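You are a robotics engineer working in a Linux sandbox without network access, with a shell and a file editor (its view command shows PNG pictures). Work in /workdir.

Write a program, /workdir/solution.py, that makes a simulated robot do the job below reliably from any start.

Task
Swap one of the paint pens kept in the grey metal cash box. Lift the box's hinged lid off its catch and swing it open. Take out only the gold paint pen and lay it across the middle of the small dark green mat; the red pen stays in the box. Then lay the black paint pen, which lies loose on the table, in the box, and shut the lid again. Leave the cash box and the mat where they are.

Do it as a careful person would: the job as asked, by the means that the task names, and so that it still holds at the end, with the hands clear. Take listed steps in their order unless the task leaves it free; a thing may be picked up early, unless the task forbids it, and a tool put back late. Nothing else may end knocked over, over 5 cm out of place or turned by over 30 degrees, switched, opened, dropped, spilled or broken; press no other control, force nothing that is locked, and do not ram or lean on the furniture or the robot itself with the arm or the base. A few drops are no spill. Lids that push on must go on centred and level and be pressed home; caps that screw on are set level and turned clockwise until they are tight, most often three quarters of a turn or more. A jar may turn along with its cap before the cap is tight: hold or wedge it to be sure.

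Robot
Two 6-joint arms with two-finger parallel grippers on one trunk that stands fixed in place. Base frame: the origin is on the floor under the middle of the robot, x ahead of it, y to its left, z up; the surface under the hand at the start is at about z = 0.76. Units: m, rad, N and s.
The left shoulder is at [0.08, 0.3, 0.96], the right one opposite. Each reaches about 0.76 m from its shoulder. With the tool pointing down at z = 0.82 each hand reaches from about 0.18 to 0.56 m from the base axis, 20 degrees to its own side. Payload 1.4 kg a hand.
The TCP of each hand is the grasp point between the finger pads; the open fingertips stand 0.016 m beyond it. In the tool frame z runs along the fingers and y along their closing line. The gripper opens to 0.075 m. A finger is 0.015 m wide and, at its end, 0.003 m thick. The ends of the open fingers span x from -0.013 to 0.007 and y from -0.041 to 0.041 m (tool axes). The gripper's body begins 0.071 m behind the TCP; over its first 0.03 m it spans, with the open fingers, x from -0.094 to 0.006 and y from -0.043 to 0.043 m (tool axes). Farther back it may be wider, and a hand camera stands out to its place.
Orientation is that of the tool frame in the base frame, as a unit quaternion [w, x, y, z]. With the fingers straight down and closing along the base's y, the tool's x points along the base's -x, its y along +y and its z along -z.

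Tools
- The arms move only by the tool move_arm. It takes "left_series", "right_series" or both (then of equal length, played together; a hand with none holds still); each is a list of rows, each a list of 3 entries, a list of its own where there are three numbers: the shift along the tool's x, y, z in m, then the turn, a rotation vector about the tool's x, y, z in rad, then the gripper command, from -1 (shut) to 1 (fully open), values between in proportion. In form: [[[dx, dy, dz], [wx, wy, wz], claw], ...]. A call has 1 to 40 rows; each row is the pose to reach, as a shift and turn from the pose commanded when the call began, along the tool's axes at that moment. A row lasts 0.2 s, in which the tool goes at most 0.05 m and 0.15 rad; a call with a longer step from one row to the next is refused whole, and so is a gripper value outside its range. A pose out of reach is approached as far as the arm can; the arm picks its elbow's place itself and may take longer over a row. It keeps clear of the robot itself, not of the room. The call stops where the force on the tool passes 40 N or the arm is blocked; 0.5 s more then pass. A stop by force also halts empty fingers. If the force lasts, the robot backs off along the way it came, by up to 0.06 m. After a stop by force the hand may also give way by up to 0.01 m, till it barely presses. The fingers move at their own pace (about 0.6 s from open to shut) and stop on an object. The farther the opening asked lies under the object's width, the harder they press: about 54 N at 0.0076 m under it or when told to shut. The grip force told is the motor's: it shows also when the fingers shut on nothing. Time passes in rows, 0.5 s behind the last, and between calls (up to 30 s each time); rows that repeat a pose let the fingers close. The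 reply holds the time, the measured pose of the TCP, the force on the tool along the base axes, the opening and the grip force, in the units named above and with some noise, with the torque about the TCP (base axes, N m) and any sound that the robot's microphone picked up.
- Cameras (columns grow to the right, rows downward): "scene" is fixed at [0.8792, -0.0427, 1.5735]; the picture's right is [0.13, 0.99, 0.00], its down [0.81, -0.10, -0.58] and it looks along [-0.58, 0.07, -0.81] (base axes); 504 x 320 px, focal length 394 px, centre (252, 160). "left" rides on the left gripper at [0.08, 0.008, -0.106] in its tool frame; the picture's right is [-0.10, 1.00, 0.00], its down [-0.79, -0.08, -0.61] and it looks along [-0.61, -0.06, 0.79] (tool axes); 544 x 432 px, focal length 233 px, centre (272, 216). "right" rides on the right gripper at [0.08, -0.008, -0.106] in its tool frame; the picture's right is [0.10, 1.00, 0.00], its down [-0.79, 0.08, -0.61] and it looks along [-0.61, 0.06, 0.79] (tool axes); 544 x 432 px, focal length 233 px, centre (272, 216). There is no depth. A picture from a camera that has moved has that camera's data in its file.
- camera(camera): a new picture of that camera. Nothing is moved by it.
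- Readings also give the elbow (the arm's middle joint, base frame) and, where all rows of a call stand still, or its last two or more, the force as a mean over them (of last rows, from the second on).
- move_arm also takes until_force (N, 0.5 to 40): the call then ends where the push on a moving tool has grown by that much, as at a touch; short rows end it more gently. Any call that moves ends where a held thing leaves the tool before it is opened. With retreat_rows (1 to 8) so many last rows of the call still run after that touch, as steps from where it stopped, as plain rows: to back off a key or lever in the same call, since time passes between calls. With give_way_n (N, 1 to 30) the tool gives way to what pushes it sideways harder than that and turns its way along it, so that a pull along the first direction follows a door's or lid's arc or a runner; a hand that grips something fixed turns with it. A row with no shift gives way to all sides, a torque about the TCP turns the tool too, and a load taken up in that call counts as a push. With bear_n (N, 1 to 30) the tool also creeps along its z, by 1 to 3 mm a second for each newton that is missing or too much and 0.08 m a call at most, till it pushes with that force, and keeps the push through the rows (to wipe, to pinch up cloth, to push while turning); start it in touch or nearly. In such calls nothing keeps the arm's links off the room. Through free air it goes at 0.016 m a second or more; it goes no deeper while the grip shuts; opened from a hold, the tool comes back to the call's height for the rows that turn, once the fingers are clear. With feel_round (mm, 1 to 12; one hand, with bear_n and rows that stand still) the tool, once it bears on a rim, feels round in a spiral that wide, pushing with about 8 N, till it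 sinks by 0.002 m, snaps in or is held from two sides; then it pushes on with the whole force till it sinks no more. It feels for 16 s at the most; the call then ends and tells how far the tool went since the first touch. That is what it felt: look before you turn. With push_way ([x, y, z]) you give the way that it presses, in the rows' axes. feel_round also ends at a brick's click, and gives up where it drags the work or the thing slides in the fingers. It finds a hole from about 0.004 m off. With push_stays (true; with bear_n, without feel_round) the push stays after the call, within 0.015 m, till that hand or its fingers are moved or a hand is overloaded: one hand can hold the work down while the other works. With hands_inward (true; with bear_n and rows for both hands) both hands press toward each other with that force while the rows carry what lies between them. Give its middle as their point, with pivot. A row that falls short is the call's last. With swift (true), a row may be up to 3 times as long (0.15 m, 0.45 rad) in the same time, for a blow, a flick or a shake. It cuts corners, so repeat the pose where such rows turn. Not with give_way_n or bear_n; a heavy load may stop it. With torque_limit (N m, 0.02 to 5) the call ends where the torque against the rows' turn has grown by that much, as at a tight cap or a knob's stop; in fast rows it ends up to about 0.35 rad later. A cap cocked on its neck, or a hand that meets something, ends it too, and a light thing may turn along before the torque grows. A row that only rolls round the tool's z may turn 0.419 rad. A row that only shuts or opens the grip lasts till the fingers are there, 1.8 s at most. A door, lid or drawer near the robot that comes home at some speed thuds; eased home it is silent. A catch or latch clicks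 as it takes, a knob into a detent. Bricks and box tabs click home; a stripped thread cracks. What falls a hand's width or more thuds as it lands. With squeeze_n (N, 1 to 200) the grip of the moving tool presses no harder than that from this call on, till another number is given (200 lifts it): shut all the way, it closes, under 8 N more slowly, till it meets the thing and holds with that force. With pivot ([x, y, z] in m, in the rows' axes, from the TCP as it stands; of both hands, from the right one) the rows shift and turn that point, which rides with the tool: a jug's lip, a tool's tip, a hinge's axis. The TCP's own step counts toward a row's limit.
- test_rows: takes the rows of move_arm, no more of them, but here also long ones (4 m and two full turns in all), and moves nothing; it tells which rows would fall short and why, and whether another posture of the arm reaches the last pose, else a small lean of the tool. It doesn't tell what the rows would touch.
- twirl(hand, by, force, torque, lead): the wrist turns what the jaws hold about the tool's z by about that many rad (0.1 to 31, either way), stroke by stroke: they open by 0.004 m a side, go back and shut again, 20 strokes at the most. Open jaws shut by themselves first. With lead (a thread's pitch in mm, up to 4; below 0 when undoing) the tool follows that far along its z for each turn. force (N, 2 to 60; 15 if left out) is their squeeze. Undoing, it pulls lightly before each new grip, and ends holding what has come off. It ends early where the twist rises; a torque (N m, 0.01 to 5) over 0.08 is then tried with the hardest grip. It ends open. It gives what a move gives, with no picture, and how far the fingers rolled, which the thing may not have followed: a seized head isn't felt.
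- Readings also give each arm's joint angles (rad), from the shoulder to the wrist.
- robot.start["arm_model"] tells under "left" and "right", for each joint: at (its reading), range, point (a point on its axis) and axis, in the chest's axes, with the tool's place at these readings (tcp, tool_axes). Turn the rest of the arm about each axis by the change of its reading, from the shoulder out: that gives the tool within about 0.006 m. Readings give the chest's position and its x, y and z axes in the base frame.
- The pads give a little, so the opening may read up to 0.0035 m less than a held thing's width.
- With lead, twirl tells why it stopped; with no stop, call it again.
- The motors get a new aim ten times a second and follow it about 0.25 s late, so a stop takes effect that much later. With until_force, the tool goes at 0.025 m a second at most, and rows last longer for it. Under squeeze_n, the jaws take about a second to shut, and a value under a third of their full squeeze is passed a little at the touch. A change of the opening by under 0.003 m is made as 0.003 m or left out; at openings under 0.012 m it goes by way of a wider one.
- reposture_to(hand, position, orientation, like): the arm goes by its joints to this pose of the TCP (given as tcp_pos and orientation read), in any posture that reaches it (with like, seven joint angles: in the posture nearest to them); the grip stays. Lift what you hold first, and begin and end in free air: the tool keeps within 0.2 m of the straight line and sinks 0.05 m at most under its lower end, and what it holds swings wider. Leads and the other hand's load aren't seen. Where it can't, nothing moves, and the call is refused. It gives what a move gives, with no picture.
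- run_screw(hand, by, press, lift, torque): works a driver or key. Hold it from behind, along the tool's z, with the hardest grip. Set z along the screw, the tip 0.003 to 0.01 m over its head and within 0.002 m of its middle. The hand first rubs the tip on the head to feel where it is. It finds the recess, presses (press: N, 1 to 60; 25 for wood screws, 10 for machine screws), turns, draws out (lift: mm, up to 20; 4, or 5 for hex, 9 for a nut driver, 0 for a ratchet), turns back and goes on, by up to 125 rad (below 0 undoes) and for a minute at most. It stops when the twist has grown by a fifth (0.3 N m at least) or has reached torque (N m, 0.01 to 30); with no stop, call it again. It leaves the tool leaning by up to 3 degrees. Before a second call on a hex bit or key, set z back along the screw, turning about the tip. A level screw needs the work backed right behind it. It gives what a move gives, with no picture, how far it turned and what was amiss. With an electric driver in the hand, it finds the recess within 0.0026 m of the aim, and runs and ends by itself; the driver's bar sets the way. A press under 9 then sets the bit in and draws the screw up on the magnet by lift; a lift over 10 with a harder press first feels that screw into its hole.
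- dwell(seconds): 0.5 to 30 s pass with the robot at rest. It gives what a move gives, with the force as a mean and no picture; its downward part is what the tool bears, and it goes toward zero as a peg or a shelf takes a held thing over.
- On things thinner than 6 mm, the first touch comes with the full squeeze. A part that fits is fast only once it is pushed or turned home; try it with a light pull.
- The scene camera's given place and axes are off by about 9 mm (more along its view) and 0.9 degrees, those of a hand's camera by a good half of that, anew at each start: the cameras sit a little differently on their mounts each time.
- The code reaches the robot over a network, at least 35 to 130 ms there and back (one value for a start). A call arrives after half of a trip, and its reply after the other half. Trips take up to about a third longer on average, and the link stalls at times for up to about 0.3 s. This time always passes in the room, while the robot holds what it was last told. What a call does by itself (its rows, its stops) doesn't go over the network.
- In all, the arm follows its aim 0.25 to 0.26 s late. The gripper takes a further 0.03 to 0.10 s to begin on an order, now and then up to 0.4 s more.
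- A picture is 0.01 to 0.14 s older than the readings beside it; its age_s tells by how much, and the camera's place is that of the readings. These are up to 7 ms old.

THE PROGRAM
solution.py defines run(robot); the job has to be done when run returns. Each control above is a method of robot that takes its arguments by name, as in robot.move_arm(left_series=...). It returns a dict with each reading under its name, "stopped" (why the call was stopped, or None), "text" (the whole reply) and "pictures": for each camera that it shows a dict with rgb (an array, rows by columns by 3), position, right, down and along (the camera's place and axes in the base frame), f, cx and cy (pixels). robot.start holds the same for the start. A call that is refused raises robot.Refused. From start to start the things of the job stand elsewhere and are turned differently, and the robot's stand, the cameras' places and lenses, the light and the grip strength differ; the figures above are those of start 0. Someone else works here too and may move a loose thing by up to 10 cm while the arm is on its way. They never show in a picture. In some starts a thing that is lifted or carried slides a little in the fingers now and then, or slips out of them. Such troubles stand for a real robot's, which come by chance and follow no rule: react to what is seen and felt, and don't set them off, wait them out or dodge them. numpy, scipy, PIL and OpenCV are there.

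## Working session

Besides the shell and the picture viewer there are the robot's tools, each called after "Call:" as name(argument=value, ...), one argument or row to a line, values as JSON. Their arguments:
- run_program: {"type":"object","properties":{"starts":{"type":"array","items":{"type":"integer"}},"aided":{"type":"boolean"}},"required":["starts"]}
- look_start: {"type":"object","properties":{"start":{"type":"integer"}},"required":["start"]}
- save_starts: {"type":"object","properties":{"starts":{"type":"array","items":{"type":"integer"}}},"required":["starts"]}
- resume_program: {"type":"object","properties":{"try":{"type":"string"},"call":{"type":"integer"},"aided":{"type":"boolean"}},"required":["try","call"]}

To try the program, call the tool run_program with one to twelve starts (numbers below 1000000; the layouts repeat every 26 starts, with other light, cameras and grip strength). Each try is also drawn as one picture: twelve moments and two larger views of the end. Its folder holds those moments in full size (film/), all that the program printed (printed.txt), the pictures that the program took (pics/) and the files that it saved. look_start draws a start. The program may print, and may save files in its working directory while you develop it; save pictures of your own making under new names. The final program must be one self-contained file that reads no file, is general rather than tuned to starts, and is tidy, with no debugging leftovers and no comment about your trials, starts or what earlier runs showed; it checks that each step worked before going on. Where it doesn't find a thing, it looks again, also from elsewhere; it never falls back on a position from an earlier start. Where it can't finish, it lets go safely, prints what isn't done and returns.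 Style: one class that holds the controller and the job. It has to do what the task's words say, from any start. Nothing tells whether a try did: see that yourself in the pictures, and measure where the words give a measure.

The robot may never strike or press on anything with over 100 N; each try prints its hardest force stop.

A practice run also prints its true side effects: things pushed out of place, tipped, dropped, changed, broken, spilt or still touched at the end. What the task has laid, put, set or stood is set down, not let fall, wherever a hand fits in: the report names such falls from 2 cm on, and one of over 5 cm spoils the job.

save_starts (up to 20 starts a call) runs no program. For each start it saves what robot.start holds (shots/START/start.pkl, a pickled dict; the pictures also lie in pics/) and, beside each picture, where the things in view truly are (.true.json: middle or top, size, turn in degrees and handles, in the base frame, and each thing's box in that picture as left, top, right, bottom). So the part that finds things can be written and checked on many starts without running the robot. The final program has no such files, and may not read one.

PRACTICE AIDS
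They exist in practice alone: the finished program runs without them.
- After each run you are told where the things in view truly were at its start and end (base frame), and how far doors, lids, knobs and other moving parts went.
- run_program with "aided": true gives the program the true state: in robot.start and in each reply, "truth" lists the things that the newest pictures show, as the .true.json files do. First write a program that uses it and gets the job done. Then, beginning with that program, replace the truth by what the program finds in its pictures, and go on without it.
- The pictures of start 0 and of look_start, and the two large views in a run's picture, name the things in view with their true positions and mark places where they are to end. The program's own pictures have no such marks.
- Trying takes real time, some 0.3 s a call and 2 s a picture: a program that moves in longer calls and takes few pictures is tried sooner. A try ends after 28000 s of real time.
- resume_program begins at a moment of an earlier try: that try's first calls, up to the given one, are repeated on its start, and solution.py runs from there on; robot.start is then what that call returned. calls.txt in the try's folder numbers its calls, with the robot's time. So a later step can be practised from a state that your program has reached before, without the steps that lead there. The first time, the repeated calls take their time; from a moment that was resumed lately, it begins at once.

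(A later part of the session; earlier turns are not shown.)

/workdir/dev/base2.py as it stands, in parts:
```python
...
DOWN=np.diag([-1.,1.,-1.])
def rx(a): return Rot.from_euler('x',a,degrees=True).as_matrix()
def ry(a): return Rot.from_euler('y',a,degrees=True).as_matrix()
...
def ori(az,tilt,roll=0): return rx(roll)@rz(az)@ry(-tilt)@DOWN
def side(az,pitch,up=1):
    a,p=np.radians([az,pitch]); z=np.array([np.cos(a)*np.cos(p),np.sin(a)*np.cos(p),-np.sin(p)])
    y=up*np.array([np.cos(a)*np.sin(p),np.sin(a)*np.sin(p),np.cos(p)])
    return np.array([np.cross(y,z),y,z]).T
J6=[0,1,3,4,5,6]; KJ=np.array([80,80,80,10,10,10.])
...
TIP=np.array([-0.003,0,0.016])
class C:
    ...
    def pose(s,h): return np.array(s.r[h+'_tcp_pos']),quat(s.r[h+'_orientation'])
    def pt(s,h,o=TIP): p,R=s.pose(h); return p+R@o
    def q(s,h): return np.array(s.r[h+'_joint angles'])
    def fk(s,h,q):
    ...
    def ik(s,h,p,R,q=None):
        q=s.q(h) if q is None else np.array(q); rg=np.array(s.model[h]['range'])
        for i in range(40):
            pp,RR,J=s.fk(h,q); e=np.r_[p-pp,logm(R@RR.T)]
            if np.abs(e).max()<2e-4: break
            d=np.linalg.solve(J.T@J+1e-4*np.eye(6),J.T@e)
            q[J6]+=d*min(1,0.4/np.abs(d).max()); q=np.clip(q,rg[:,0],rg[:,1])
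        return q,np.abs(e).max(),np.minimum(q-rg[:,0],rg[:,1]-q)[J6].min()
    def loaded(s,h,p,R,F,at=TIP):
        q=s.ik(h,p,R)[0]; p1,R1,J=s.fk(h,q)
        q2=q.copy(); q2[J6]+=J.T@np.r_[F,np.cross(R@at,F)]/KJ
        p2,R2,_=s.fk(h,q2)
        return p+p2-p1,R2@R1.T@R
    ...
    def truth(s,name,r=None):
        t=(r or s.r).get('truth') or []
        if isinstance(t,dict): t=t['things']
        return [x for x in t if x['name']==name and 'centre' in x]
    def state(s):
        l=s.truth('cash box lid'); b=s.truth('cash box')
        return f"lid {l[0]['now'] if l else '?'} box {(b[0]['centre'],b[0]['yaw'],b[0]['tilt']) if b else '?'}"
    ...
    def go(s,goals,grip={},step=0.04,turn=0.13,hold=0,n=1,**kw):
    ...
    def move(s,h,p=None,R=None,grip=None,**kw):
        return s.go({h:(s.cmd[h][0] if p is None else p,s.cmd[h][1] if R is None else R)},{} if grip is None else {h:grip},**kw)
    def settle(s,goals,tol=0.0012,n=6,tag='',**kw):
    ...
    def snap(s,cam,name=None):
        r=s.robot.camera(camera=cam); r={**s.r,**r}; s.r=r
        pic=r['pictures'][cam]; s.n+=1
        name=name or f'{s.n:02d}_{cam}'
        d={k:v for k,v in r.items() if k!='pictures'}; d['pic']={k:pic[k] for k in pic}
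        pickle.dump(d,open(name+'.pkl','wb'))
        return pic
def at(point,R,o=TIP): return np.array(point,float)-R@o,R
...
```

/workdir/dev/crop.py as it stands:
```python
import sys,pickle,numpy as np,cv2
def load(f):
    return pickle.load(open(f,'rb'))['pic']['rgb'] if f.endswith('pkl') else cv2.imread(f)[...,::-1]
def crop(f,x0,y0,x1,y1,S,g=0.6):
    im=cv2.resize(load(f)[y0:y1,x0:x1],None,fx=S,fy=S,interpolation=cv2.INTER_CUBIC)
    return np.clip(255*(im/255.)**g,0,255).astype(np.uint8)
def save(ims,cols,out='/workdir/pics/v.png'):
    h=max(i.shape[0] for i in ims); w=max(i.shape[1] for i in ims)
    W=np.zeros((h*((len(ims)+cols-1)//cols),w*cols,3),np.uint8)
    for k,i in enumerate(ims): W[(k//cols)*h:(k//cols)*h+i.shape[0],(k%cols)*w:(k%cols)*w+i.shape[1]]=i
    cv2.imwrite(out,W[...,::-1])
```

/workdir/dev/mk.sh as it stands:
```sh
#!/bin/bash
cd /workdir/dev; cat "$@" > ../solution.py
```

```bash
cd /workdir/dev; cat > fo.py <<'E'
import sys,pickle
from base2 import *
class Rb: pass
def wforce(c,h,cmd,o):
    pc,Rc=cmd; p,R=c.pose(h); q=c.q(h); p1,R1,J=c.fk(h,q)
    qc=c.ik(h,p1+pc-p,Rc@R.T@R1)[0]
    tau=KJ*(qc-q)[J6]; Jp=J[:3]+np.cross(J[3:].T,R@o).T
    w=1/np.array([0.4,1.0,1.1,0.13,0.1,0.1])
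    F=np.linalg.lstsq(Jp.T*w[:,None],tau*w,rcond=None)[0]
    return F,(tau-Jp.T@F)*w
if __name__=='__main__':
  for run in sys.argv[1:]:
    L=pickle.load(open(f'/workdir/runs/{run}/log.pkl','rb'))
    for tag,cmd,r in L:
        rb=Rb(); rb.start=r; c=C(rb)
        o=np.array([0.004,-0.0375,0.016])
        F,res=wforce(c,'right',cmd['right'],o)
        print(c.pt('right',o).round(4),F.round(1),res.round(1),r['right_wrist_force'],wforce(c,'left',cmd['left'],TIP)[0].round(1),c.state())
E
python3 fo.py 019_start10 020_start10 021_start10
```

```text
[ 0.4068 -0.284   0.88  ] [-0.  -0.8  2.2] [-0.2 -0.2  0.8 -0.1 -0.   0.3] [4.4, -1.9, -0.5] [-0.9  1.   1.8] lid -0.0 box ([0.47, 0.05, 0.786], 0.0, 0)
[ 0.4632 -0.0912  0.83  ] [0.1 0.9 0.8] [-0.1  1.1 -0.4 -0.3 -0.1  0.2] [-0.3, -1.5, -0.3] [ 0.8 -1.1 -1.3] lid -0.0 box ([0.47, 0.05, 0.786], 0.0, 0)
[ 0.4614 -0.0513  0.8065] [0.9 1.5 2.4] [-0.2  2.4  0.3 -0.8  0.2  1.4] [-1.3, -1.5, 1.9] [ 0.7 -1.  -1.2] lid -0.0 box ([0.47, 0.05, 0.786], 0.0, 0)
[ 0.4636 -0.0495  0.8056] [0.5 1.3 1.6] [-0.1  1.9 -0.1 -0.5  0.2  1.2] [-4.4, -2.6, 4.6] [ 0.4 -0.9 -1. ] lid -0.0 box ([0.47, 0.05, 0.786], 0.0, 0)
[ 0.4617 -0.0385  0.8077] [ 0.1  0.7 -0.6] [-0.   0.2 -0.6  0.1 -0.1  0. ] [-3.5, -2.0, 4.2] [ 0.5 -0.6 -0.4] lid -0.0 box ([0.47, 0.05, 0.786], 0.0, 0)
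[ 0.4632 -0.0377  0.8045] [0.6 1.2 0.9] [-0.1  0.7  0.4 -0.2  0.2  0.7] [-2.2, -0.8, -1.3] [ 0.8 -0.9 -0.7] lid -0.0 box ([0.47, 0.05, 0.786], 0.0, 0)
[ 0.4649 -0.0372  0.8048] [0.5 1.2 2.1] [-0.1  1.2  0.9 -0.4  0.3  1.3] [1.7, -0.4, -1.3] [ 1.1 -1.2 -1.2] lid -0.0 box ([0.47, 0.05, 0.786], 0.0, 0)
[ 0.4647 -0.0364  0.8085] [-0.   0.7 -0.2] [ 0.   0.1  0.3 -0.2  0.  -0. ] [2.2, 0.1, 0.4] [ 0.8 -0.9 -1. ] lid -0.0 box ([0.47, 0.05, 0.786], 0.0, 0)
[ 0.4627 -0.0364  0.8053] [0.1 0.5 0.6] [-0.   0.5  0.4 -0.3  0.   0.2] [2.1, -1.0, 0.2] [ 0.8 -1.  -1. ] lid -0.0 box ([0.47, 0.05, 0.786], 0.0, 0)
[ 0.462  -0.0349  0.8052] [0.1 1.9 0.7] [-0.   0.2  0.3 -0.2  0.   0.1] [2.2, -1.2, -0.7] [-0.4 -1.4  0.1] lid -0.0 box ([0.47, 0.05, 0.786], 0.0, 0)
[ 0.4617 -0.0352  0.811 ] [0.2 2.1 4.6] [ 0.  -0.8  0.6  0.3  0.1  0. ] [4.2, -0.7, -9.5] [-0.5 -1.4  0.1] lid -0.0 box ([0.47, 0.05, 0.786], 0.0, 0)
[ 0.4622 -0.0348  0.8164] [-0.1  1.9  3.3] [ 0.1 -1.6  0.1  0.7 -0.  -0.5] [3.3, -0.1, -6.4] [-0.6 -1.4  0.2] lid 0.0 box ([0.47, 0.05, 0.786], 0.0, 0)
[ 0.4613 -0.0339  0.8163] [0.2 5.9 4.2] [-0.  -0.2  0.4  0.   0.1  0.1] [2.2, -5.8, -5.0] [ 0.4 -6.4 -1.1] lid 0.0 box ([0.47, 0.05, 0.786], 0.0, 0)
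[ 0.4613 -0.0335  0.8164] [0.  9.6 4.4] [-0.  -0.1  0.4  0.1  0.1  0.3] [1.7, -8.8, -5.5] [  0.4 -10.1  -1. ] lid 0.0 box ([0.47, 0.05, 0.786], 0.0, 0)
[ 0.4604 -0.0328  0.8166] [-0.4 13.1  3.4] [ 0.  -0.7 -0.1  0.2 -0.1 -0.4] [-2.7, -11.1, -5.0] [  0.3 -13.7  -0.5] lid 0.0 box ([0.47, 0.05, 0.786], 0.0, 0)
[ 0.4588 -0.0323  0.8176] [-0.3 13.2  2.7] [ 0.1 -1.4 -0.2  0.9  0.3  0.3] [0.3, -11.7, -5.9] [  0.3 -13.6  -0.4] lid 0.0 box ([0.47, 0.05, 0.786], 0.0, 0)
[ 0.459  -0.0317  0.8182] [-0.5 13.1  2.4] [ 0.2 -1.6 -0.6  0.9  0.3  0. ] [2.6, -12.0, -7.0] [  0.3 -13.6  -0.4] lid 0.0 box ([0.47, 0.05, 0.786], 0.0, 0)
[ 0.4589 -0.0312  0.8185] [-0.5 13.4  2. ] [ 0.3 -2.  -0.8  1.   0.7  0.6] [-1.3, -13.1, -6.4] [  0.2 -13.5  -0.4] lid 0.1 box ([0.47, 0.05, 0.786], 0.0, 0)
[ 0.4589 -0.0307  0.8187] [-0.6 13.3  1.8] [ 0.4 -1.8 -1.4  0.9  0.6  0.1] [-0.3, -12.3, -5.9] [  0.2 -13.5  -0.4] lid 0.1 box ([0.47, 0.05, 0.786], 0.0, 0)
[ 0.4591 -0.0304  0.8181] [-0.1 13.7  1.9] [ 0.6 -1.9 -0.8  0.7  0.9  0.8] [-3.8, -13.0, -5.6] [  0.2 -13.5  -0.4] lid 0.1 box ([0.47, 0.05, 0.786], 0.0, 0)
[ 0.4592 -0.0302  0.8174] [-0.4 13.7  1.6] [ 0.8 -1.9 -1.6  0.7  0.8 -0.1] [-0.2, -12.4, -7.4] [  0.2 -13.5  -0.4] lid 0.1 box ([0.47, 0.05, 0.787], 0.0, 0)
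[ 0.4592 -0.0295  0.8169] [-0.4 13.1  2.7] [ 0.6 -1.  -1.5  0.5  0.6  0.2] [1.8, -12.1, -7.2] [  0.2 -13.4  -0.3] lid 0.1 box ([0.47, 0.05, 0.787], 0.0, 0)
[ 0.4609 -0.028   0.8228] [-0.1 13.4  2. ] [ 0.4 -0.4 -1.1  0.3  0.6  0.6] [4.2, -13.0, -4.8] [  0.4 -13.5  -0.4] lid 0.0 box ([0.47, 0.05, 0.79], 0.0, 3)
[ 0.4588 -0.0374  0.798 ] [ 0.  -0.3 -0.5] [ 0.2 -3.2  1.1  0.8  0.  -1.1] [1.3, -0.7, -0.5] [0.4 0.3 0.7] lid -0.0 box ([0.47, 0.05, 0.786], 0.0, 0)
[ 0.4604 -0.0373  0.809 ] [-0.2 -0.7 -0.7] [ 0.1 -2.5  0.5  0.7 -0.  -0.9] [2.5, 0.1, -2.7] [-0.   0.7  0.5] lid -0.0 box ([0.47, 0.05, 0.786], 0.0, 0)
[ 0.4604 -0.0375  0.8088] [-0.4 -1.  -0.8] [ 0.1 -2.5  0.4  0.7 -0.  -0.9] [0.7, -0.2, -1.5] [0.2 0.5 0.5] lid -0.0 box ([0.47, 0.05, 0.786], 0.0, 0)
[ 0.4604 -0.0375  0.8089] [-0.4 -1.  -0.8] [ 0.1 -2.4  0.4  0.7 -0.1 -0.9] [-0.3, -0.5, -2.8] [0.2 0.6 0.5] lid -0.0 box ([0.47, 0.05, 0.786], 0.0, 0)
[ 0.4596 -0.035   0.8089] [-0.1  1.2  0. ] [-0.   0.1 -0.1 -0.  -0.   0. ] [-2.2, -2.5, 2.7] [ 0.  -1.6  0.4] lid -0.0 box ([0.47, 0.05, 0.786], 0.0, 0)
[ 0.4596 -0.035   0.8107] [-0.5  1.   2.5] [ 0.1 -2.6  0.   1.  -0.  -0.8] [1.5, -1.7, -6.3] [ 0.1 -1.6  0.4] lid -0.0 box ([0.47, 0.05, 0.786], 0.0, 0)
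[ 0.4601 -0.0349  0.815 ] [-0.3  1.3  2.9] [ 0.1 -2.4  0.2  0.7 -0.1 -1.1] [0.4, -3.5, -6.6] [ 0.1 -1.7  0.3] lid -0.0 box ([0.47, 0.05, 0.786], 0.0, 0)
[ 0.4595 -0.0339  0.815 ] [0.1 7.8 2.1] [ 0.1 -1.9  0.2  0.6 -0.1 -0.7] [0.3, -8.7, -3.8] [ 0.8 -8.3 -0.8] lid -0.0 box ([0.47, 0.05, 0.786], 0.0, 0)
[ 0.4587 -0.0321  0.8152] [-0.1 14.9  2.5] [ 0.1 -1.8  0.4  0.5 -0.  -0.7] [-0.3, -16.7, -4.6] [  0.5 -15.6  -0.5] lid -0.0 box ([0.47, 0.05, 0.786], 0.0, 0)
[ 0.4646 -0.0322  0.8157] [-0.4 14.6  3.6] [ 0.2 -1.1  1.3 -0.5 -0.3 -1.6] [5.8, -14.0, -6.8] [  0.1 -15.2  -0.4] lid -0.0 box ([0.473, 0.05, 0.786], 2.0, 0)
[ 0.465  -0.0326  0.8153] [-0.4 14.8  3.9] [ 0.2 -1.   1.5 -0.4 -0.2 -1.3] [0.8, -15.8, -2.0] [  0.4 -15.3  -0.3] lid -0.0 box ([0.473, 0.05, 0.787], 3.0, 0)
[ 0.4652 -0.0325  0.8154] [-0.6 14.5  4.4] [ 0.2 -0.5  1.2 -0.8 -0.5 -2.1] [2.0, -15.9, -1.2] [  0.4 -15.2  -0.3] lid 0.2 box ([0.474, 0.05, 0.787], 3.0, 0)
[ 0.465  -0.0325  0.8156] [-0.9 14.1  4.5] [ 0.2 -0.1  0.7 -0.8 -0.6 -2.2] [3.6, -14.4, -2.5] [  0.1 -15.   -0.1] lid 0.5 box ([0.474, 0.05, 0.786], 3.0, 0)
[ 0.4663 -0.0322  0.8155] [-0.8 14.2  4.8] [ 0.2 -0.3  1.5 -1.  -0.7 -2.8] [2.9, -15.4, -3.4] [  0.3 -15.2  -0.2] lid 0.8 box ([0.474, 0.05, 0.786], 3.0, 0)
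[ 0.4665 -0.0322  0.8157] [-0.4 14.6  3.2] [ 0.3  0.   2.  -1.2 -0.8 -3.1] [2.8, -15.2, -3.4] [  0.3 -15.1  -0.1] lid 1.0 box ([0.474, 0.05, 0.786], 3.0, 0)
[ 0.4678 -0.0325  0.8157] [-1.5 13.7  3.7] [-0.   2.4  1.4 -0.7  1.   2.7] [2.9, -14.7, -2.0] [  0.1 -14.8   0.1] lid 1.4 box ([0.475, 0.05, 0.786], 4.0, 0)
[ 0.4678 -0.0325  0.8159] [-1.3 14.   2.4] [ 0.1  3.4  2.  -1.9 -0.  -0.5] [3.1, -14.0, -4.1] [  0.1 -14.8   0.1] lid 1.4 box ([0.475, 0.05, 0.786], 4.0, 0)
[ 0.4676 -0.0329  0.815 ] [-0.3  9.9  3.6] [ 0.1 -0.4 -0.2 -0.4 -0.7 -2.2] [-5.5, -12.2, 1.6] [  1.5 -12.   -2.4] lid 0.8 box ([0.474, 0.05, 0.787], 3.0, 0)
[ 0.4689 -0.0338  0.8153] [-0.2  6.5  3.4] [ 0.1 -0.7  0.1 -0.2 -0.6 -1.8] [-0.2, -7.8, -5.4] [ 1.3 -8.  -2.2] lid 0.8 box ([0.475, 0.051, 0.786], 4.0, 0)
[ 0.4693 -0.0343  0.8151] [-0.2  3.7  3.3] [ 0.1 -0.8  0.1 -0.2 -0.6 -1.9] [-1.5, -5.1, -0.6] [ 0.9 -4.8 -1.5] lid 0.8 box ([0.475, 0.051, 0.786], 4.0, 0)
[ 0.4693 -0.0347  0.815 ] [-0.1  2.   3.3] [ 0.1 -0.8  0.3 -0.3 -0.6 -1.9] [-3.1, -3.3, -0.7] [ 0.5 -2.6 -1.1] lid 0.8 box ([0.475, 0.051, 0.786], 4.0, 0)
[ 0.4694 -0.0346  0.8151] [-0.2  1.9  3.3] [ 0.1 -1.4  0.4  0.  -0.5 -1.7] [-0.5, -2.7, -2.9] [ 0.4 -2.5 -1. ] lid 0.8 box ([0.475, 0.051, 0.786], 4.0, 0)
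[ 0.4694 -0.0346  0.8152] [-0.2  1.9  3.2] [ 0.1 -2.   0.6  0.3 -0.4 -1.7] [0.3, -3.7, -3.7] [ 0.4 -2.5 -1. ] lid 0.8 box ([0.475, 0.051, 0.786], 4.0, 0)
[ 0.4694 -0.0346  0.8153] [-0.2  1.9  3.1] [ 0.2 -2.6  0.8  0.4 -0.5 -1.9] [-1.2, -4.3, -4.9] [ 0.4 -2.4 -1. ] lid 0.8 box ([0.475, 0.051, 0.786], 4.0, 0)
[ 0.4695 -0.0346  0.8155] [-0.2  1.8  3. ] [ 0.2 -3.1  0.9  0.7 -0.4 -1.7] [2.1, -2.7, -6.6] [ 0.4 -2.4 -1. ] lid 0.8 box ([0.475, 0.051, 0.786], 4.0, 0)
[ 0.4694 -0.0344  0.8159] [-0.2  1.7  3.2] [ 0.2 -3.4  1.1  0.7 -0.4 -1.9] [3.4, -1.9, -8.6] [ 0.4 -2.4 -1. ] lid 0.8 box ([0.475, 0.051, 0.786], 4.0, 0)
[ 0.4694 -0.0344  0.8158] [-0.3  1.7  3.1] [ 0.2 -4.1  1.2  0.9 -0.5 -2.2] [2.0, -1.8, -8.5] [ 0.6 -2.6 -1.2] lid 0.8 box ([0.475, 0.051, 0.787], 4.0, 0)
[ 0.4684 -0.0347  0.8159] [-0.4  1.5  4.9] [ 0.2 -2.8  1.1  0.5 -0.3 -1.6] [4.8, -2.2, -11.9] [ 0.6 -2.5 -1. ] lid 0.7 box ([0.474, 0.051, 0.787], 3.0, 0)
[ 0.4663 -0.0355  0.8143] [-0.5  0.8  2.7] [ 0.2 -2.9  0.2  0.9 -0.2 -1.5] [-0.4, -1.4, -4.8] [-0.1 -0.7  0.2] lid 0.0 box ([0.473, 0.05, 0.786], 3.0, 0)
[ 0.4634 -0.0357  0.8175] [-0.7  0.8  4.2] [ 0.3 -3.4 -0.3  1.1 -0.2 -1.8] [2.8, -2.4, -10.8] [-0.3 -0.4  0.6] lid 0.1 box ([0.471, 0.049, 0.787], 2.0, 0)
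[ 0.4614 -0.0336  0.8286] [-0.1  1.2  4.5] [ 0.4 -3.2 -0.4  1.   0.  -1.5] [4.0, -1.3, -10.8] [-0.5 -0.3  0.9] lid 0.1 box ([0.471, 0.049, 0.791], 1.0, 4)
[ 0.4632 -0.0288  0.8447] [-0.2  1.   4.4] [ 0.4 -2.8 -0.4  0.9  0.3 -0.8] [2.1, -1.1, -7.9] [-0.6 -0.4  1.1] lid 0.1 box ([0.471, 0.05, 0.799], 2.0, 9)
[ 0.463  -0.0235  0.8576] [-0.8  0.4  4. ] [ 0.6 -2.7 -1.4  1.   0.2 -1.5] [0.5, -1.3, -8.2] [-0.4 -0.7  1.2] lid 0.1 box ([0.471, 0.051, 0.805], 2.0, 14)
[ 0.4639 -0.0165  0.8708] [-0.4  0.6  4.6] [ 0.6 -2.4 -0.4  0.7  0.5 -0.4] [0.1, -0.8, -7.8] [-0.4 -0.6  1.6] lid 0.1 box ([0.472, 0.053, 0.811], 3.0, 19)
[ 0.4639 -0.0165  0.8703] [0.6 1.7 4.8] [ 0.1 -0.6  0.9 -0.1 -0.  -0.4] [0.3, -1.9, -3.4] [-0.5 -0.6  1.6] lid 0.1 box ([0.472, 0.053, 0.811], 3.0, 20)
[ 0.467  -0.0157  0.8693] [0.5 1.9 4.3] [-0.1  0.4  1.2 -0.5 -0.2 -0.2] [-0.4, -3.1, -0.2] [-0.5 -0.6  1.7] lid 0.0 box ([0.473, 0.054, 0.811], 4.0, 19)
[ 0.4699 -0.0429  0.8825] [-0.9 -2.4  1.1] [ 0.3 -1.8  0.4  0.3 -0.  -1.2] [1.5, 0.8, -2.4] [-0.3 -0.3  1.3] lid -0.0 box ([0.472, 0.051, 0.786], 3.0, 0)
[ 0.4699 -0.0429  0.8825] [-0.9 -2.4  1.1] [ 0.3 -1.8  0.4  0.3 -0.  -1.2] [1.9, 1.0, -2.1] [-0.3 -0.3  1.3] lid -0.0 box ([0.472, 0.051, 0.786], 3.0, 0)
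[ 0.4699 -0.0429  0.8826] [-0.9 -2.4  1.1] [ 0.3 -1.8  0.5  0.3 -0.  -1.2] [1.8, 1.7, -2.7] [-0.3 -0.3  1.3] lid -0.0 box ([0.472, 0.051, 0.786], 3.0, 0)
[ 0.4699 -0.0429  0.8826] [-0.9 -2.4  1.1] [ 0.3 -1.8  0.5  0.3 -0.  -1.2] [3.0, 1.0, -1.7] [-0.3 -0.3  1.3] lid -0.0 box ([0.472, 0.051, 0.786], 3.0, 0)
```

```bash
cd /workdir/dev; cat > e15.py <<'E'
def run(robot):
    c=C(robot)
    # left camera looks along -y at the right gripper
    RL=ori(0,35,-75)
    c.go({'left':([0.50,0.10,1.0],RL),'right':([0.40,-0.15,0.95],DOWN)})
    c.snap('left'); c.snap('scene')
    c.move('right',grip=-1,hold=3)
    c.snap('left')
    c.move('right',[0.42,-0.15,0.95],ori(-70,0),grip=1)
    c.snap('left'); c.snap('scene')
    c.move('right',[0.42,-0.15,0.95],ori(90,0),grip=-1)
    c.snap('left'); c.snap('scene')
    c.move('right',[0.46,-0.12,1.0],ori(0,35,60),grip=-1)
    c.snap('left'); c.snap('scene')
E
./mk.sh base2.py e15.py
```

```text
(no output)
```

Call:
run_program(
  starts=[10],
  aided=true,
)

```text
start 10: the program ran to its end; ended at 17 s after 14 calls; force stops 0; side effects: none; picture: runs/022_start10/film.png
truly, at the start (base frame, m): cash box lid middle [0.47, 0.048, 0.836], turned to -0.0 degrees (shut 0.0, open 105.0); small craft mat middle [0.414, -0.207, 0.761], turned -32.0 degrees; paint pen middle [0.336, -0.13, 0.766], turned -90.0 degrees; paint pen cap middle [0.283, -0.131, 0.766], turned -90.0 degrees; tape backing middle [0.574, -0.186, 0.76], its own corners [[0.61, -0.166, 0.76], [0.536, -0.17, 0.76], [0.538, -0.206, 0.76], [0.613, -0.202, 0.76]], 100% lying open; tape backing middle [0.627, -0.293, 0.76], its own corners [[0.63, -0.266, 0.76], [0.603, -0.28, 0.76], [0.624, -0.319, 0.76], [0.651, -0.305, 0.76]], 100%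 lying open; 50 dollar hang tag middle [0.402, 0.537, 0.76], turned -177.0 degrees; 35 dollar hang tag middle [0.345, 0.537, 0.76], turned 180.0 degrees; cash box middle [0.47, 0.05, 0.786], turned 0.0 degrees; packed bath pouf middle [0.646, 0.467, 0.815], turned -86.0 degrees; fern gift bow middle [0.653, 0.441, 0.986], turned -88.0 degrees; fern gift bag middle [0.686, 0.451, 0.861]; bottle cap middle [0.694, 0.484, 0.914], turned -83.0 degrees; shower gel bottle middle [0.694, 0.484, 0.837], turned -83.0 degrees; cellophane sleeve middle [0.724, -0.212, 0.76], its own corners [[0.84, -0.197, 0.76], [0.672, -0.108, 0.76], [0.608, -0.227, 0.76], [0.776, -0.316, 0.76]], 100% lying open; tape roll middle [0.661, -0.08, 0.769], turned -90.0 degrees
truly, at the end (base frame, m): cash box lid middle [0.47, 0.048, 0.836], turned to -0.0 degrees (shut 0.0, open 105.0); small craft mat middle [0.414, -0.207, 0.761], turned -32.0 degrees; paint pen middle [0.336, -0.13, 0.766], turned -90.0 degrees; cash box middle [0.47, 0.05, 0.786], turned 0.0 degrees; tape backing middle [0.574, -0.186, 0.76], its own corners [[0.61, -0.166, 0.76], [0.536, -0.17, 0.76], [0.538, -0.206, 0.76], [0.613, -0.202, 0.76]], 100% lying open; paint pen cap middle [0.283, -0.131, 0.766], turned -90.0 degrees; tape roll middle [0.661, -0.08, 0.769], turned -90.0 degrees; curling ribbon coil middle [0.732, 0.088, 0.772]; tape backing middle [0.627, -0.293, 0.76], its own corners [[0.63, -0.266, 0.76], [0.603, -0.28, 0.76], [0.624, -0.319, 0.76], [0.651, -0.305, 0.76]], 100% lying open; 25 dollar price card middle [0.7, -0.023, 0.761], its own corners [[0.693, 0.027, 0.76], [0.66, -0.055, 0.76], [0.707, -0.074, 0.76], [0.741, 0.008, 0.76]], 100% lying open; curling ribbon middle [0.735, 0.085, 0.763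]; 35 dollar price card middle [0.705, -0.028, 0.762], its own corners [[0.693, 0.021, 0.761], [0.669, -0.064, 0.761], [0.718, -0.078, 0.76], [0.742, 0.007, 0.761]], 100% lying open; 50 dollar price card middle [0.71, -0.034, 0.762], its own corners [[0.694, 0.015, 0.762], [0.676, -0.072, 0.761], [0.726, -0.082, 0.76], [0.744, 0.005, 0.761]], 100% lying open; leaflet middle [0.726, -0.196, 0.761], its own corners [[0.816, -0.177, 0.76], [0.678, -0.118, 0.76], [0.637, -0.215, 0.76], [0.774, -0.274, 0.76]], 100% lying open; leaflet middle [0.728, -0.2, 0.762], its own corners [[0.819, -0.189, 0.761], [0.687, -0.118, 0.761], [0.637, -0.211, 0.761], [0.769, -0.282, 0.761]], 100% lying open; cellophane sleeve middle [0.724, -0.212, 0.76], its own corners [[0.84, -0.197, 0.76], [0.672, -0.108, 0.76], [0.608, -0.227, 0.76], [0.776, -0.316, 0.76]], 100% lying open
truly, parts that move: cash box lid turns from 0 (shut) to 105 (open) degrees: -0 at the start, -0 to -0 on the way, -0 at the end
```

```bash
cd /workdir/dev; python3 -c "
from crop import *
import glob
f=sorted(glob.glob('../runs/022_start10/*_left.pkl'))
save([crop(x,0,0,544,432,1.2,0.55) for x in f],3)"
```

```text
(no output)
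```

View /workdir/pics/v.png

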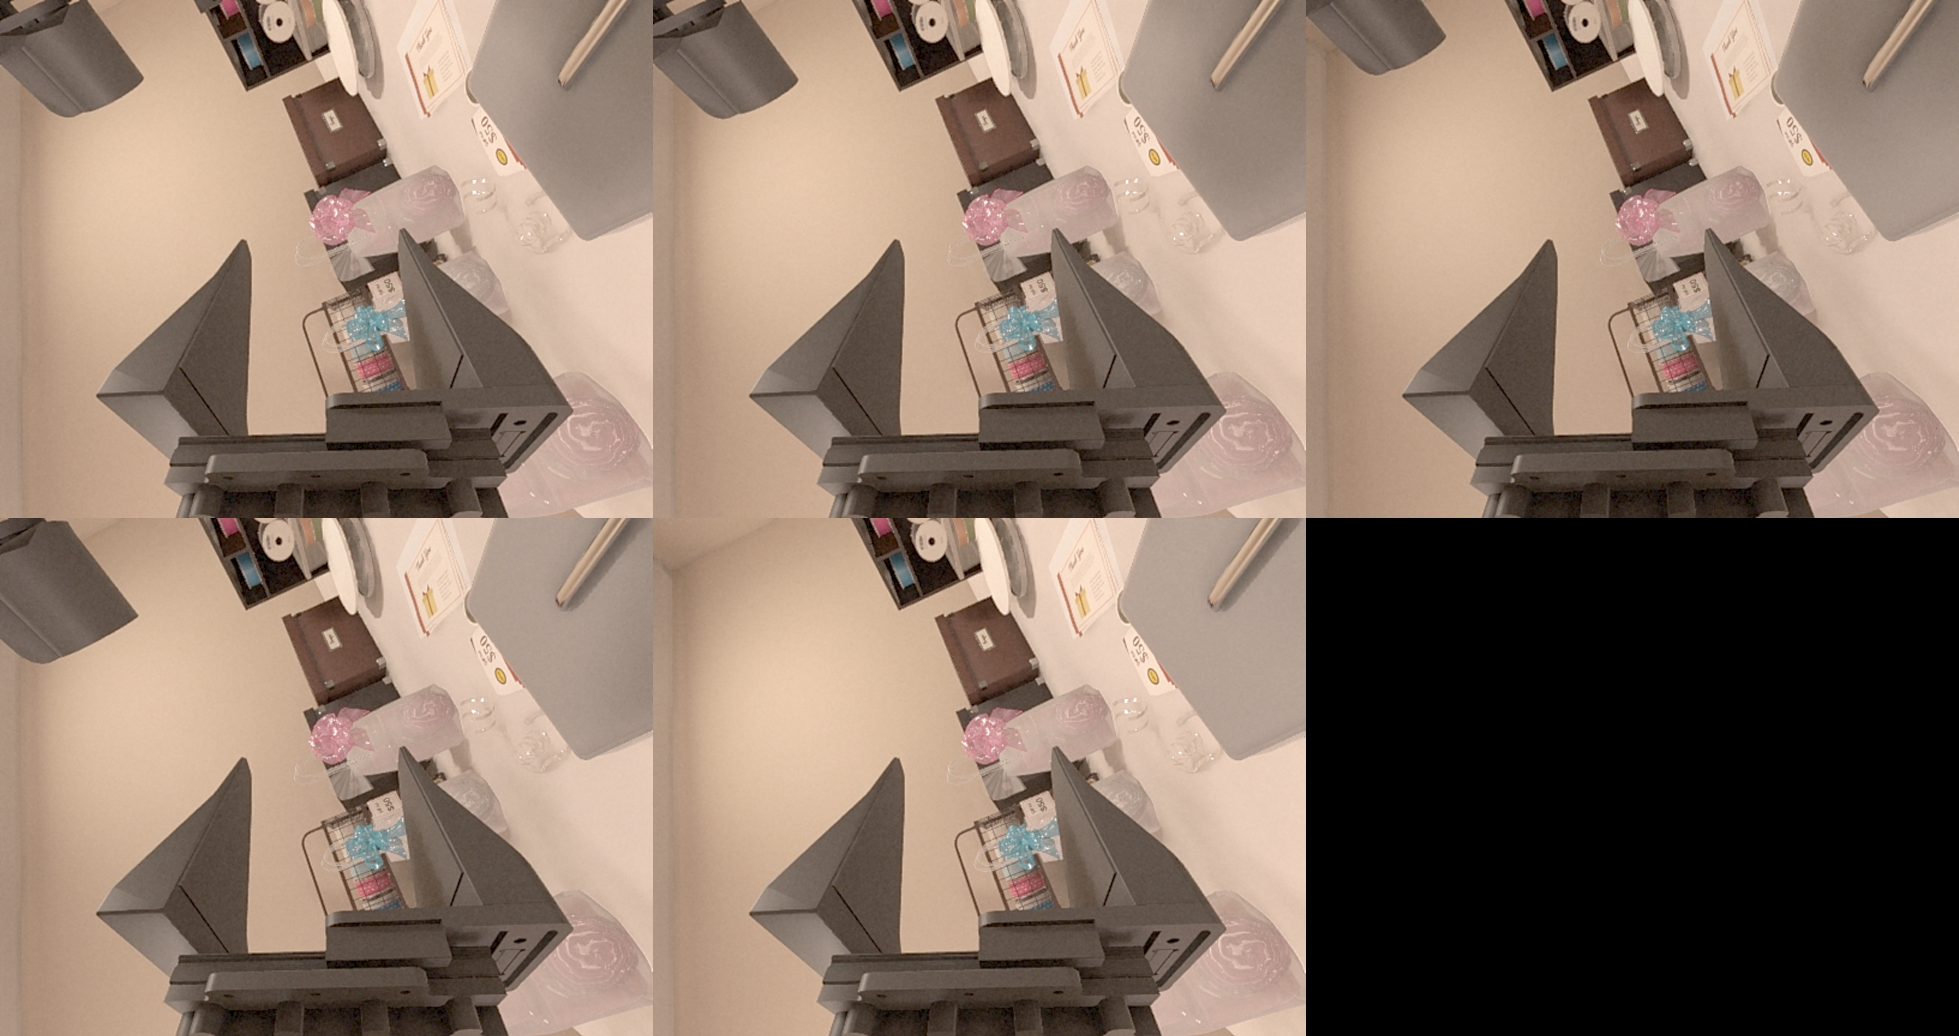

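```bash
cd /workdir/dev; cat > e15.py <<'E'
def run(robot):
    c=C(robot)
    RL=ori(0,5,-70)
    c.go({'left':([0.42,0.12,0.98],RL),'right':([0.44,-0.12,0.93],DOWN)})
    c.snap('left'); c.snap('scene')
    c.move('right',grip=-1,hold=3)
    c.snap('left')
    c.move('right',[0.46,-0.12,0.93],ori(-40,0),grip=-1)
    c.snap('left'); c.snap('scene')
    c.move('right',[0.46,-0.10,0.93],ori(40,0),grip=-1)
    c.snap('left'); c.snap('scene')
    c.move('right',[0.46,-0.10,0.93],ori(130,0),grip=-1)
    c.snap('left'); c.snap('scene')
    c.move('right',[0.50,-0.06,0.96],ori(40,0,50),grip=-1)
    c.snap('left'); c.snap('scene')
E
./mk.sh base2.py e15.py
```

```text
(no output)
```

Call:
run_program(
  starts=[10],
  aided=true,
)

```text
start 10: the program ran to its end; ended at 15 s after 17 calls; force stops 0; side effects: none; picture: runs/023_start10/film.png
truly, at the start (base frame, m): cash box lid middle [0.47, 0.048, 0.836], turned to -0.0 degrees (shut 0.0, open 105.0); small craft mat middle [0.414, -0.207, 0.761], turned -32.0 degrees; paint pen middle [0.336, -0.13, 0.766], turned -90.0 degrees; paint pen cap middle [0.283, -0.131, 0.766], turned -90.0 degrees; tape backing middle [0.574, -0.186, 0.76], its own corners [[0.61, -0.166, 0.76], [0.536, -0.17, 0.76], [0.538, -0.206, 0.76], [0.613, -0.202, 0.76]], 100% lying open; tape backing middle [0.627, -0.293, 0.76], its own corners [[0.63, -0.266, 0.76], [0.603, -0.28, 0.76], [0.624, -0.319, 0.76], [0.651, -0.305, 0.76]], 100% lying open; 50 dollar hang tag middle [0.402, 0.537, 0.76], turned -177.0 degrees; 35 dollar hang tag middle [0.345, 0.537, 0.76], turned 180.0 degrees; cash box middle [0.47, 0.05, 0.786], turned 0.0 degrees; packed bath pouf middle [0.646, 0.467, 0.815], turned -86.0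 degrees; fern gift bow middle [0.653, 0.441, 0.986], turned -88.0 degrees; fern gift bag middle [0.686, 0.451, 0.861]; bottle cap middle [0.694, 0.484, 0.914], turned -83.0 degrees; shower gel bottle middle [0.694, 0.484, 0.837], turned -83.0 degrees; cellophane sleeve middle [0.724, -0.212, 0.76], its own corners [[0.84, -0.197, 0.76], [0.672, -0.108, 0.76], [0.608, -0.227, 0.76], [0.776, -0.316, 0.76]], 100% lying open; tape roll middle [0.661, -0.08, 0.769], turned -90.0 degrees
truly, at the end (base frame, m): cash box lid middle [0.47, 0.048, 0.836], turned to -0.0 degrees (shut 0.0, open 105.0); small craft mat middle [0.414, -0.207, 0.761], turned -32.0 degrees; cash box middle [0.47, 0.05, 0.786], turned 0.0 degrees; tape backing middle [0.574, -0.186, 0.76], its own corners [[0.61, -0.166, 0.76], [0.536, -0.17, 0.76], [0.538, -0.206, 0.76], [0.613, -0.202, 0.76]], 100% lying open; tape roll middle [0.661, -0.08, 0.769], turned -90.0 degrees; 25 dollar price card middle [0.7, -0.023, 0.761], its own corners [[0.693, 0.027, 0.76], [0.66, -0.055, 0.76], [0.707, -0.074, 0.76], [0.741, 0.008, 0.76]], 100% lying open; 35 dollar price card middle [0.705, -0.028, 0.762], its own corners [[0.693, 0.021, 0.761], [0.669, -0.064, 0.761], [0.718, -0.078, 0.76], [0.742, 0.007, 0.761]], 100% lying open; 50 dollar price card middle [0.71, -0.034, 0.762], its own corners [[0.694, 0.015, 0.762], [0.676, -0.072, 0.761], [0.726, -0.082, 0.76], [0.744, 0.005, 0.761]], 100% lying open; tape backing middle [0.627, -0.293, 0.76], its own corners [[0.63, -0.266, 0.76], [0.603, -0.28, 0.76], [0.624, -0.319, 0.76], [0.651, -0.305, 0.76]], 100% lying open; leaflet middle [0.726, -0.196, 0.761], its own corners [[0.816, -0.177, 0.76], [0.678, -0.118, 0.76], [0.637, -0.215, 0.76], [0.774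, -0.274, 0.76]], 100% lying open; leaflet middle [0.728, -0.2, 0.762], its own corners [[0.819, -0.189, 0.761], [0.687, -0.118, 0.761], [0.637, -0.211, 0.761], [0.769, -0.282, 0.761]], 100% lying open; cellophane sleeve middle [0.724, -0.212, 0.76], its own corners [[0.84, -0.197, 0.76], [0.672, -0.108, 0.76], [0.608, -0.227, 0.76], [0.776, -0.316, 0.76]], 100% lying open; curling ribbon coil middle [0.776, 0.007, 0.779]; curling ribbon coil middle [0.732, 0.088, 0.772]; curling ribbon middle [0.735, 0.085, 0.763]; rose gift bow middle [0.867, -0.087, 0.971], turned -89.0 degrees
truly, parts that move: cash box lid turns from 0 (shut) to 105 (open) degrees: -0 at the start, -0 to -0 on the way, -0 at the end
    ['right hand out of reach, approached as far as the arm can: row 6 (row 6: joint 4 at its end (1 is at the shoulder); short by 0.003 m and 0.07 rad)']
```

```bash
cd /workdir/dev; python3 -c "
from crop import *
import glob
f=sorted(glob.glob('../runs/023_start10/*_left.pkl'))
save([crop(x,60,0,420,300,1.8,0.5) for x in f],3)"
```

```text
(no output)
```

View /workdir/pics/v.png

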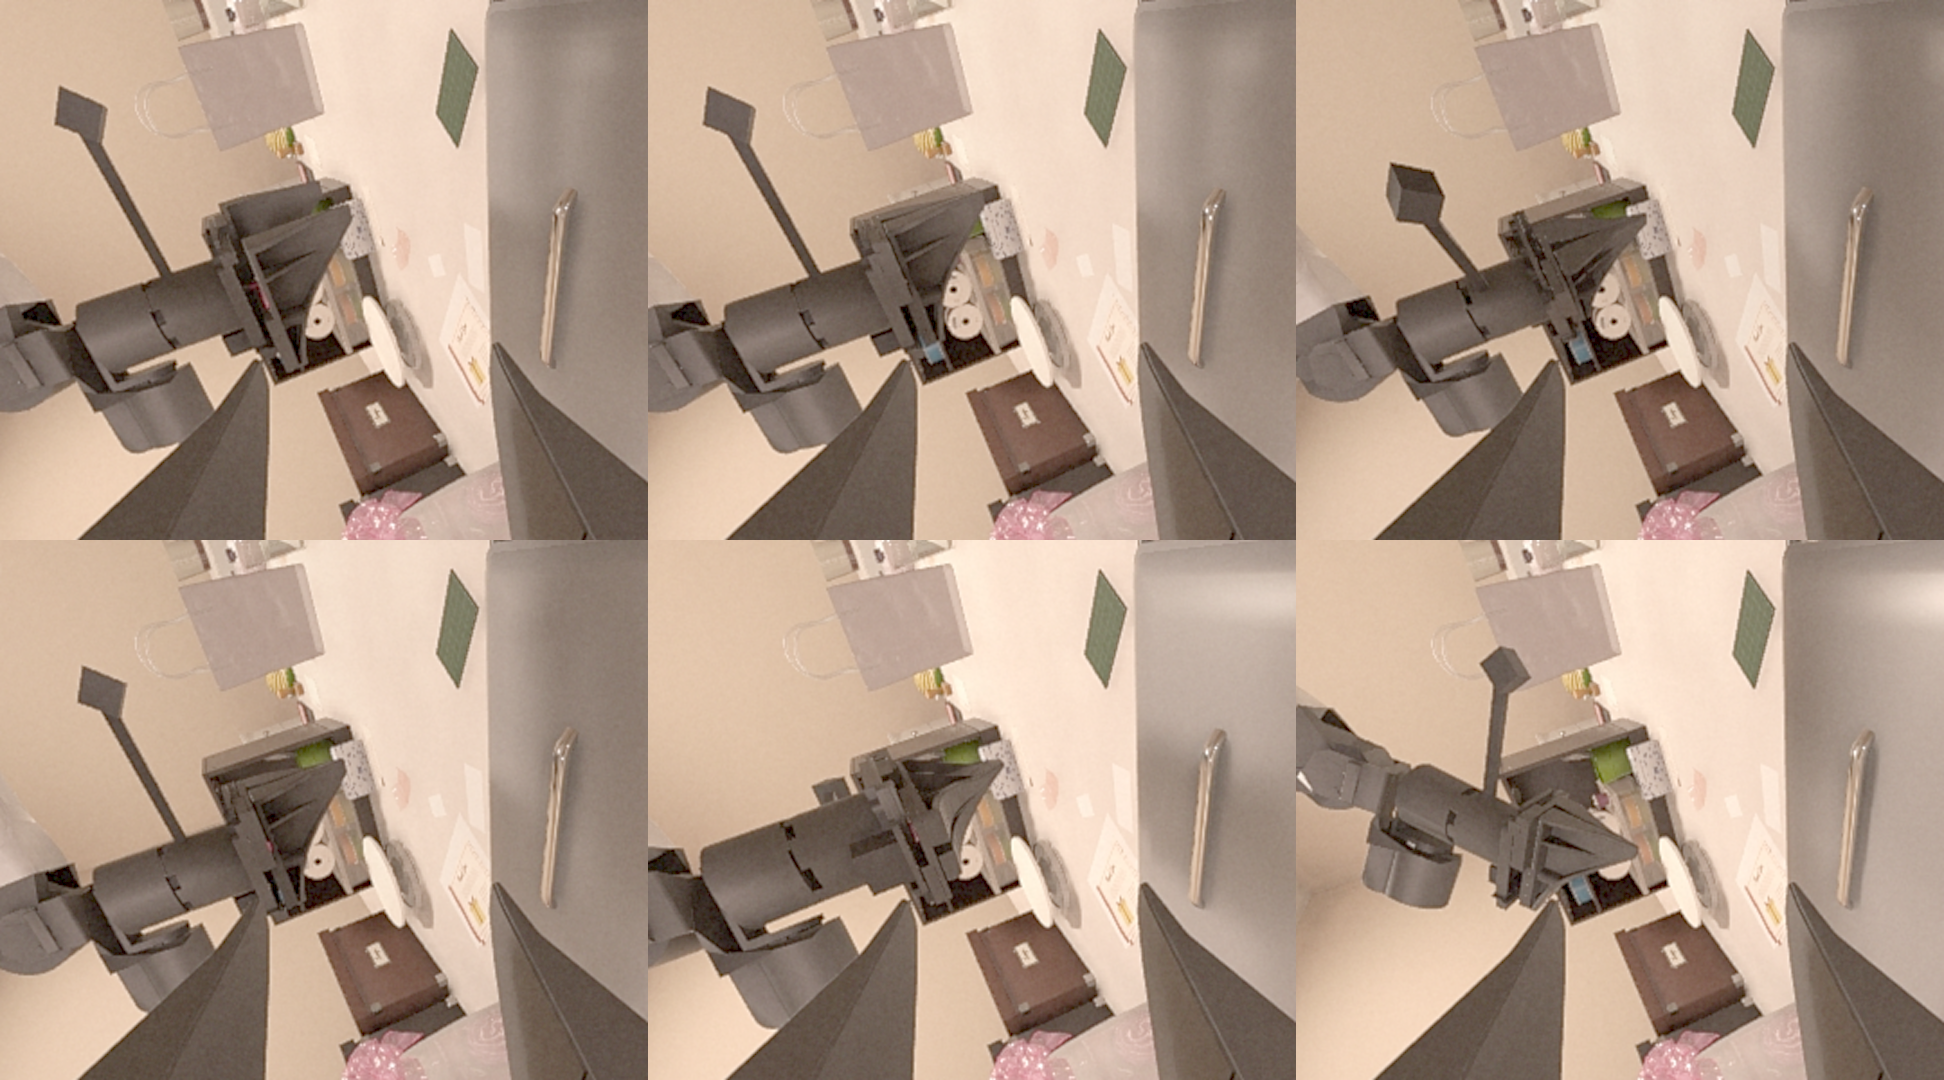

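```bash
cd /workdir/dev; cat >> base2.py <<'E'
def top(az,pitch):
    a,p=np.radians([az,pitch]); z=np.array([np.cos(a)*np.cos(p),np.sin(a)*np.cos(p),-np.sin(p)])
    x=np.array([np.cos(a)*np.sin(p),np.sin(a)*np.sin(p),np.cos(p)])
    return np.array([x,np.cross(z,x),z]).T
def wforce(c,h,o,cmd=None):
    pc,Rc=cmd or c.cmd[h]; p,R=c.pose(h); q=c.q(h); p1,R1,J=c.fk(h,q)
    qc=c.ik(h,p1+pc-p,Rc@R.T@R1)[0]
    tau=KJ*(qc-q)[J6]; Jp=J[:3]+np.cross(J[3:].T,R@o).T
    w=1/np.array([0.4,1.0,1.1,0.13,0.1,0.1])
    F=np.linalg.lstsq(Jp.T*w[:,None],tau*w,rcond=None)[0]
    return F.round(1),tau.round(2)
E
cat > r3.py <<'E'
from kin import *
from base2 import top
B=[(0.47,0.05),(0.47,0.15),(0.52,0.05),(0.52,0.15),(0.57,0.05),(0.57,0.15)]
for xb,yb in B:
  for sg in(1,-1):
    for phi in(0,15):
        R=ry(-sg*phi)@top(90,32)
        o=np.array([0.005,-sg*0.0315,0.016])
        p=np.array([xb-sg*0.048,yb-0.084,0.808])-R@o
        q,e,m=ik('right',p,R,[0.2,0.8,0,1.5,0,0.6,-0.8])
        low=min((p+R@[-0.094,y,-0.071])[2] for y in(-.043,.043))
        print(xb,yb,sg,phi,np.degrees(q).round(0),round(e,3),round(m,2),round(low,3))
E
python3 r3.py
```

```text
0.47 0.05 1 0 [  14.  118.    0.   11.  -88.    2. -118.] 0.828 0.0 0.77
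0.47 0.05 1 15 [ 13.  46.   0. 114. -13.  37. 111.] 0.0 0.13 0.768
0.47 0.05 -1 0 [  12.  118.    0.   11.  -88.    2. -118.] 0.743 0.0 0.77
0.47 0.05 -1 15 [  13.  118.    0.   15.  -88.    2. -118.] 0.667 0.0 0.768
0.47 0.15 1 0 [  23.  118.    0.   12.  -88.    2. -118.] 0.737 0.0 0.77
0.47 0.15 1 15 [ 25.  51.   0. 103. -12.  44. 118.] 0.095 0.0 0.768
0.47 0.15 -1 0 [  21.  118.    0.   12.  -88.    2. -118.] 0.697 0.0 0.77
0.47 0.15 -1 15 [  21.  118.    0.   15.  -88.    2. -115.] 0.599 0.0 0.768
0.52 0.05 1 0 [  12.  118.    0.   11.  -88.    2. -118.] 0.707 0.0 0.77
0.52 0.05 1 15 [ 11.  53.   0.  99.  -2.  36. 109.] 0.0 0.16 0.768
0.52 0.05 -1 0 [  10.  118.    0.   11.  -88.    2. -118.] 0.655 0.0 0.77
0.52 0.05 -1 15 [  11.  118.    0.   15.  -88.    2. -118.] 0.58 0.0 0.768
0.52 0.15 1 0 [  20.  118.    0.   12.  -88.    2. -118.] 0.685 0.0 0.77
0.52 0.15 1 15 [ 23.  57.   0.  89.  -4.  43. 118.] 0.063 0.0 0.768
0.52 0.15 -1 0 [  18.  118.    0.   11.  -88.    2. -118.] 0.683 0.0 0.77
0.52 0.15 -1 15 [  19.  116.    0.   14.  -80.    2. -118.] 0.581 0.0 0.768
0.57 0.05 1 0 [   9.  118.    0.   11.  -88.    2. -118.] 0.64 0.0 0.77
0.57 0.05 1 15 [ 10.  61.   0.  81.   9.  36. 107.] 0.0 0.19 0.768
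0.57 0.05 -1 0 [   8.  118.    0.   10.  -88.    2. -118.] 0.637 0.0 0.77
0.57 0.05 -1 15 [   9.  117.    0.   14.  -83.    2. -118.] 0.564 0.0 0.768
0.57 0.15 1 0 [  17.  118.    0.   11.  -88.    2. -118.] 0.693 0.0 0.77
0.57 0.15 1 15 [ 21.  66.   0.  71.   5.  42. 118.] 0.036 0.0 0.768
0.57 0.15 -1 0 [  16.  116.    0.   14.  -86.    2. -118.] 0.731 0.0 0.77
0.57 0.15 -1 15 [  17.  114.    0.   14.  -74.    2. -118.] 0.612 0.0 0.768
```

```bash
cd /workdir/dev; cat > e16.py <<'E'
LOW=np.array([-0.003,-0.0375,0.016])
def run(robot):
    c=C(robot)
    b=np.array(c.truth('cash box')[0]['centre']); xb,yb=b[:2]
    az=72; R=side(az,14)
    c.go({'right':([0.42,-0.27,0.92],side(60,50))})
    c.go({'right':at([xb,yb-0.13,0.82],R,LOW)})
    c.snap('scene')
    c.settle({'right':at([xb,yb-0.10,0.805],R,LOW)})
    c.settle({'right':at([xb,yb-0.0885,0.806],R,LOW)},tag='b')
    pr=c.pt('right',LOW); piv=np.array([xb,yb+0.086,0.814])
    def lid(): return c.truth('cash box lid')[0]['now']
    def push(Fz,tag):
        p=c.pt('right',LOW); th=lid()
        y=pr[1]+0.172*(1-np.cos(np.radians(th)))
        c.go({'right':c.loaded('right',*at([pr[0],y,p[2]],R,LOW),rx(-th)@[0,0,Fz],LOW)},step=0.01,turn=0.05)
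        print(tag,(c.pt('right',LOW)-[xb,yb,0]).round(4),wforce(c,'right',LOW)[0],c.state()[:40])
    F=2
    for k in range(30):
        push(F,f'F{F}')
        if lid()>6: break
        if k>2: F+=0.5
    F=2.5
    for k in range(14):
        push(F,f'F{F}'); F-=0.25
E
./mk.sh base2.py e16.py
```

```text
(no output)
```

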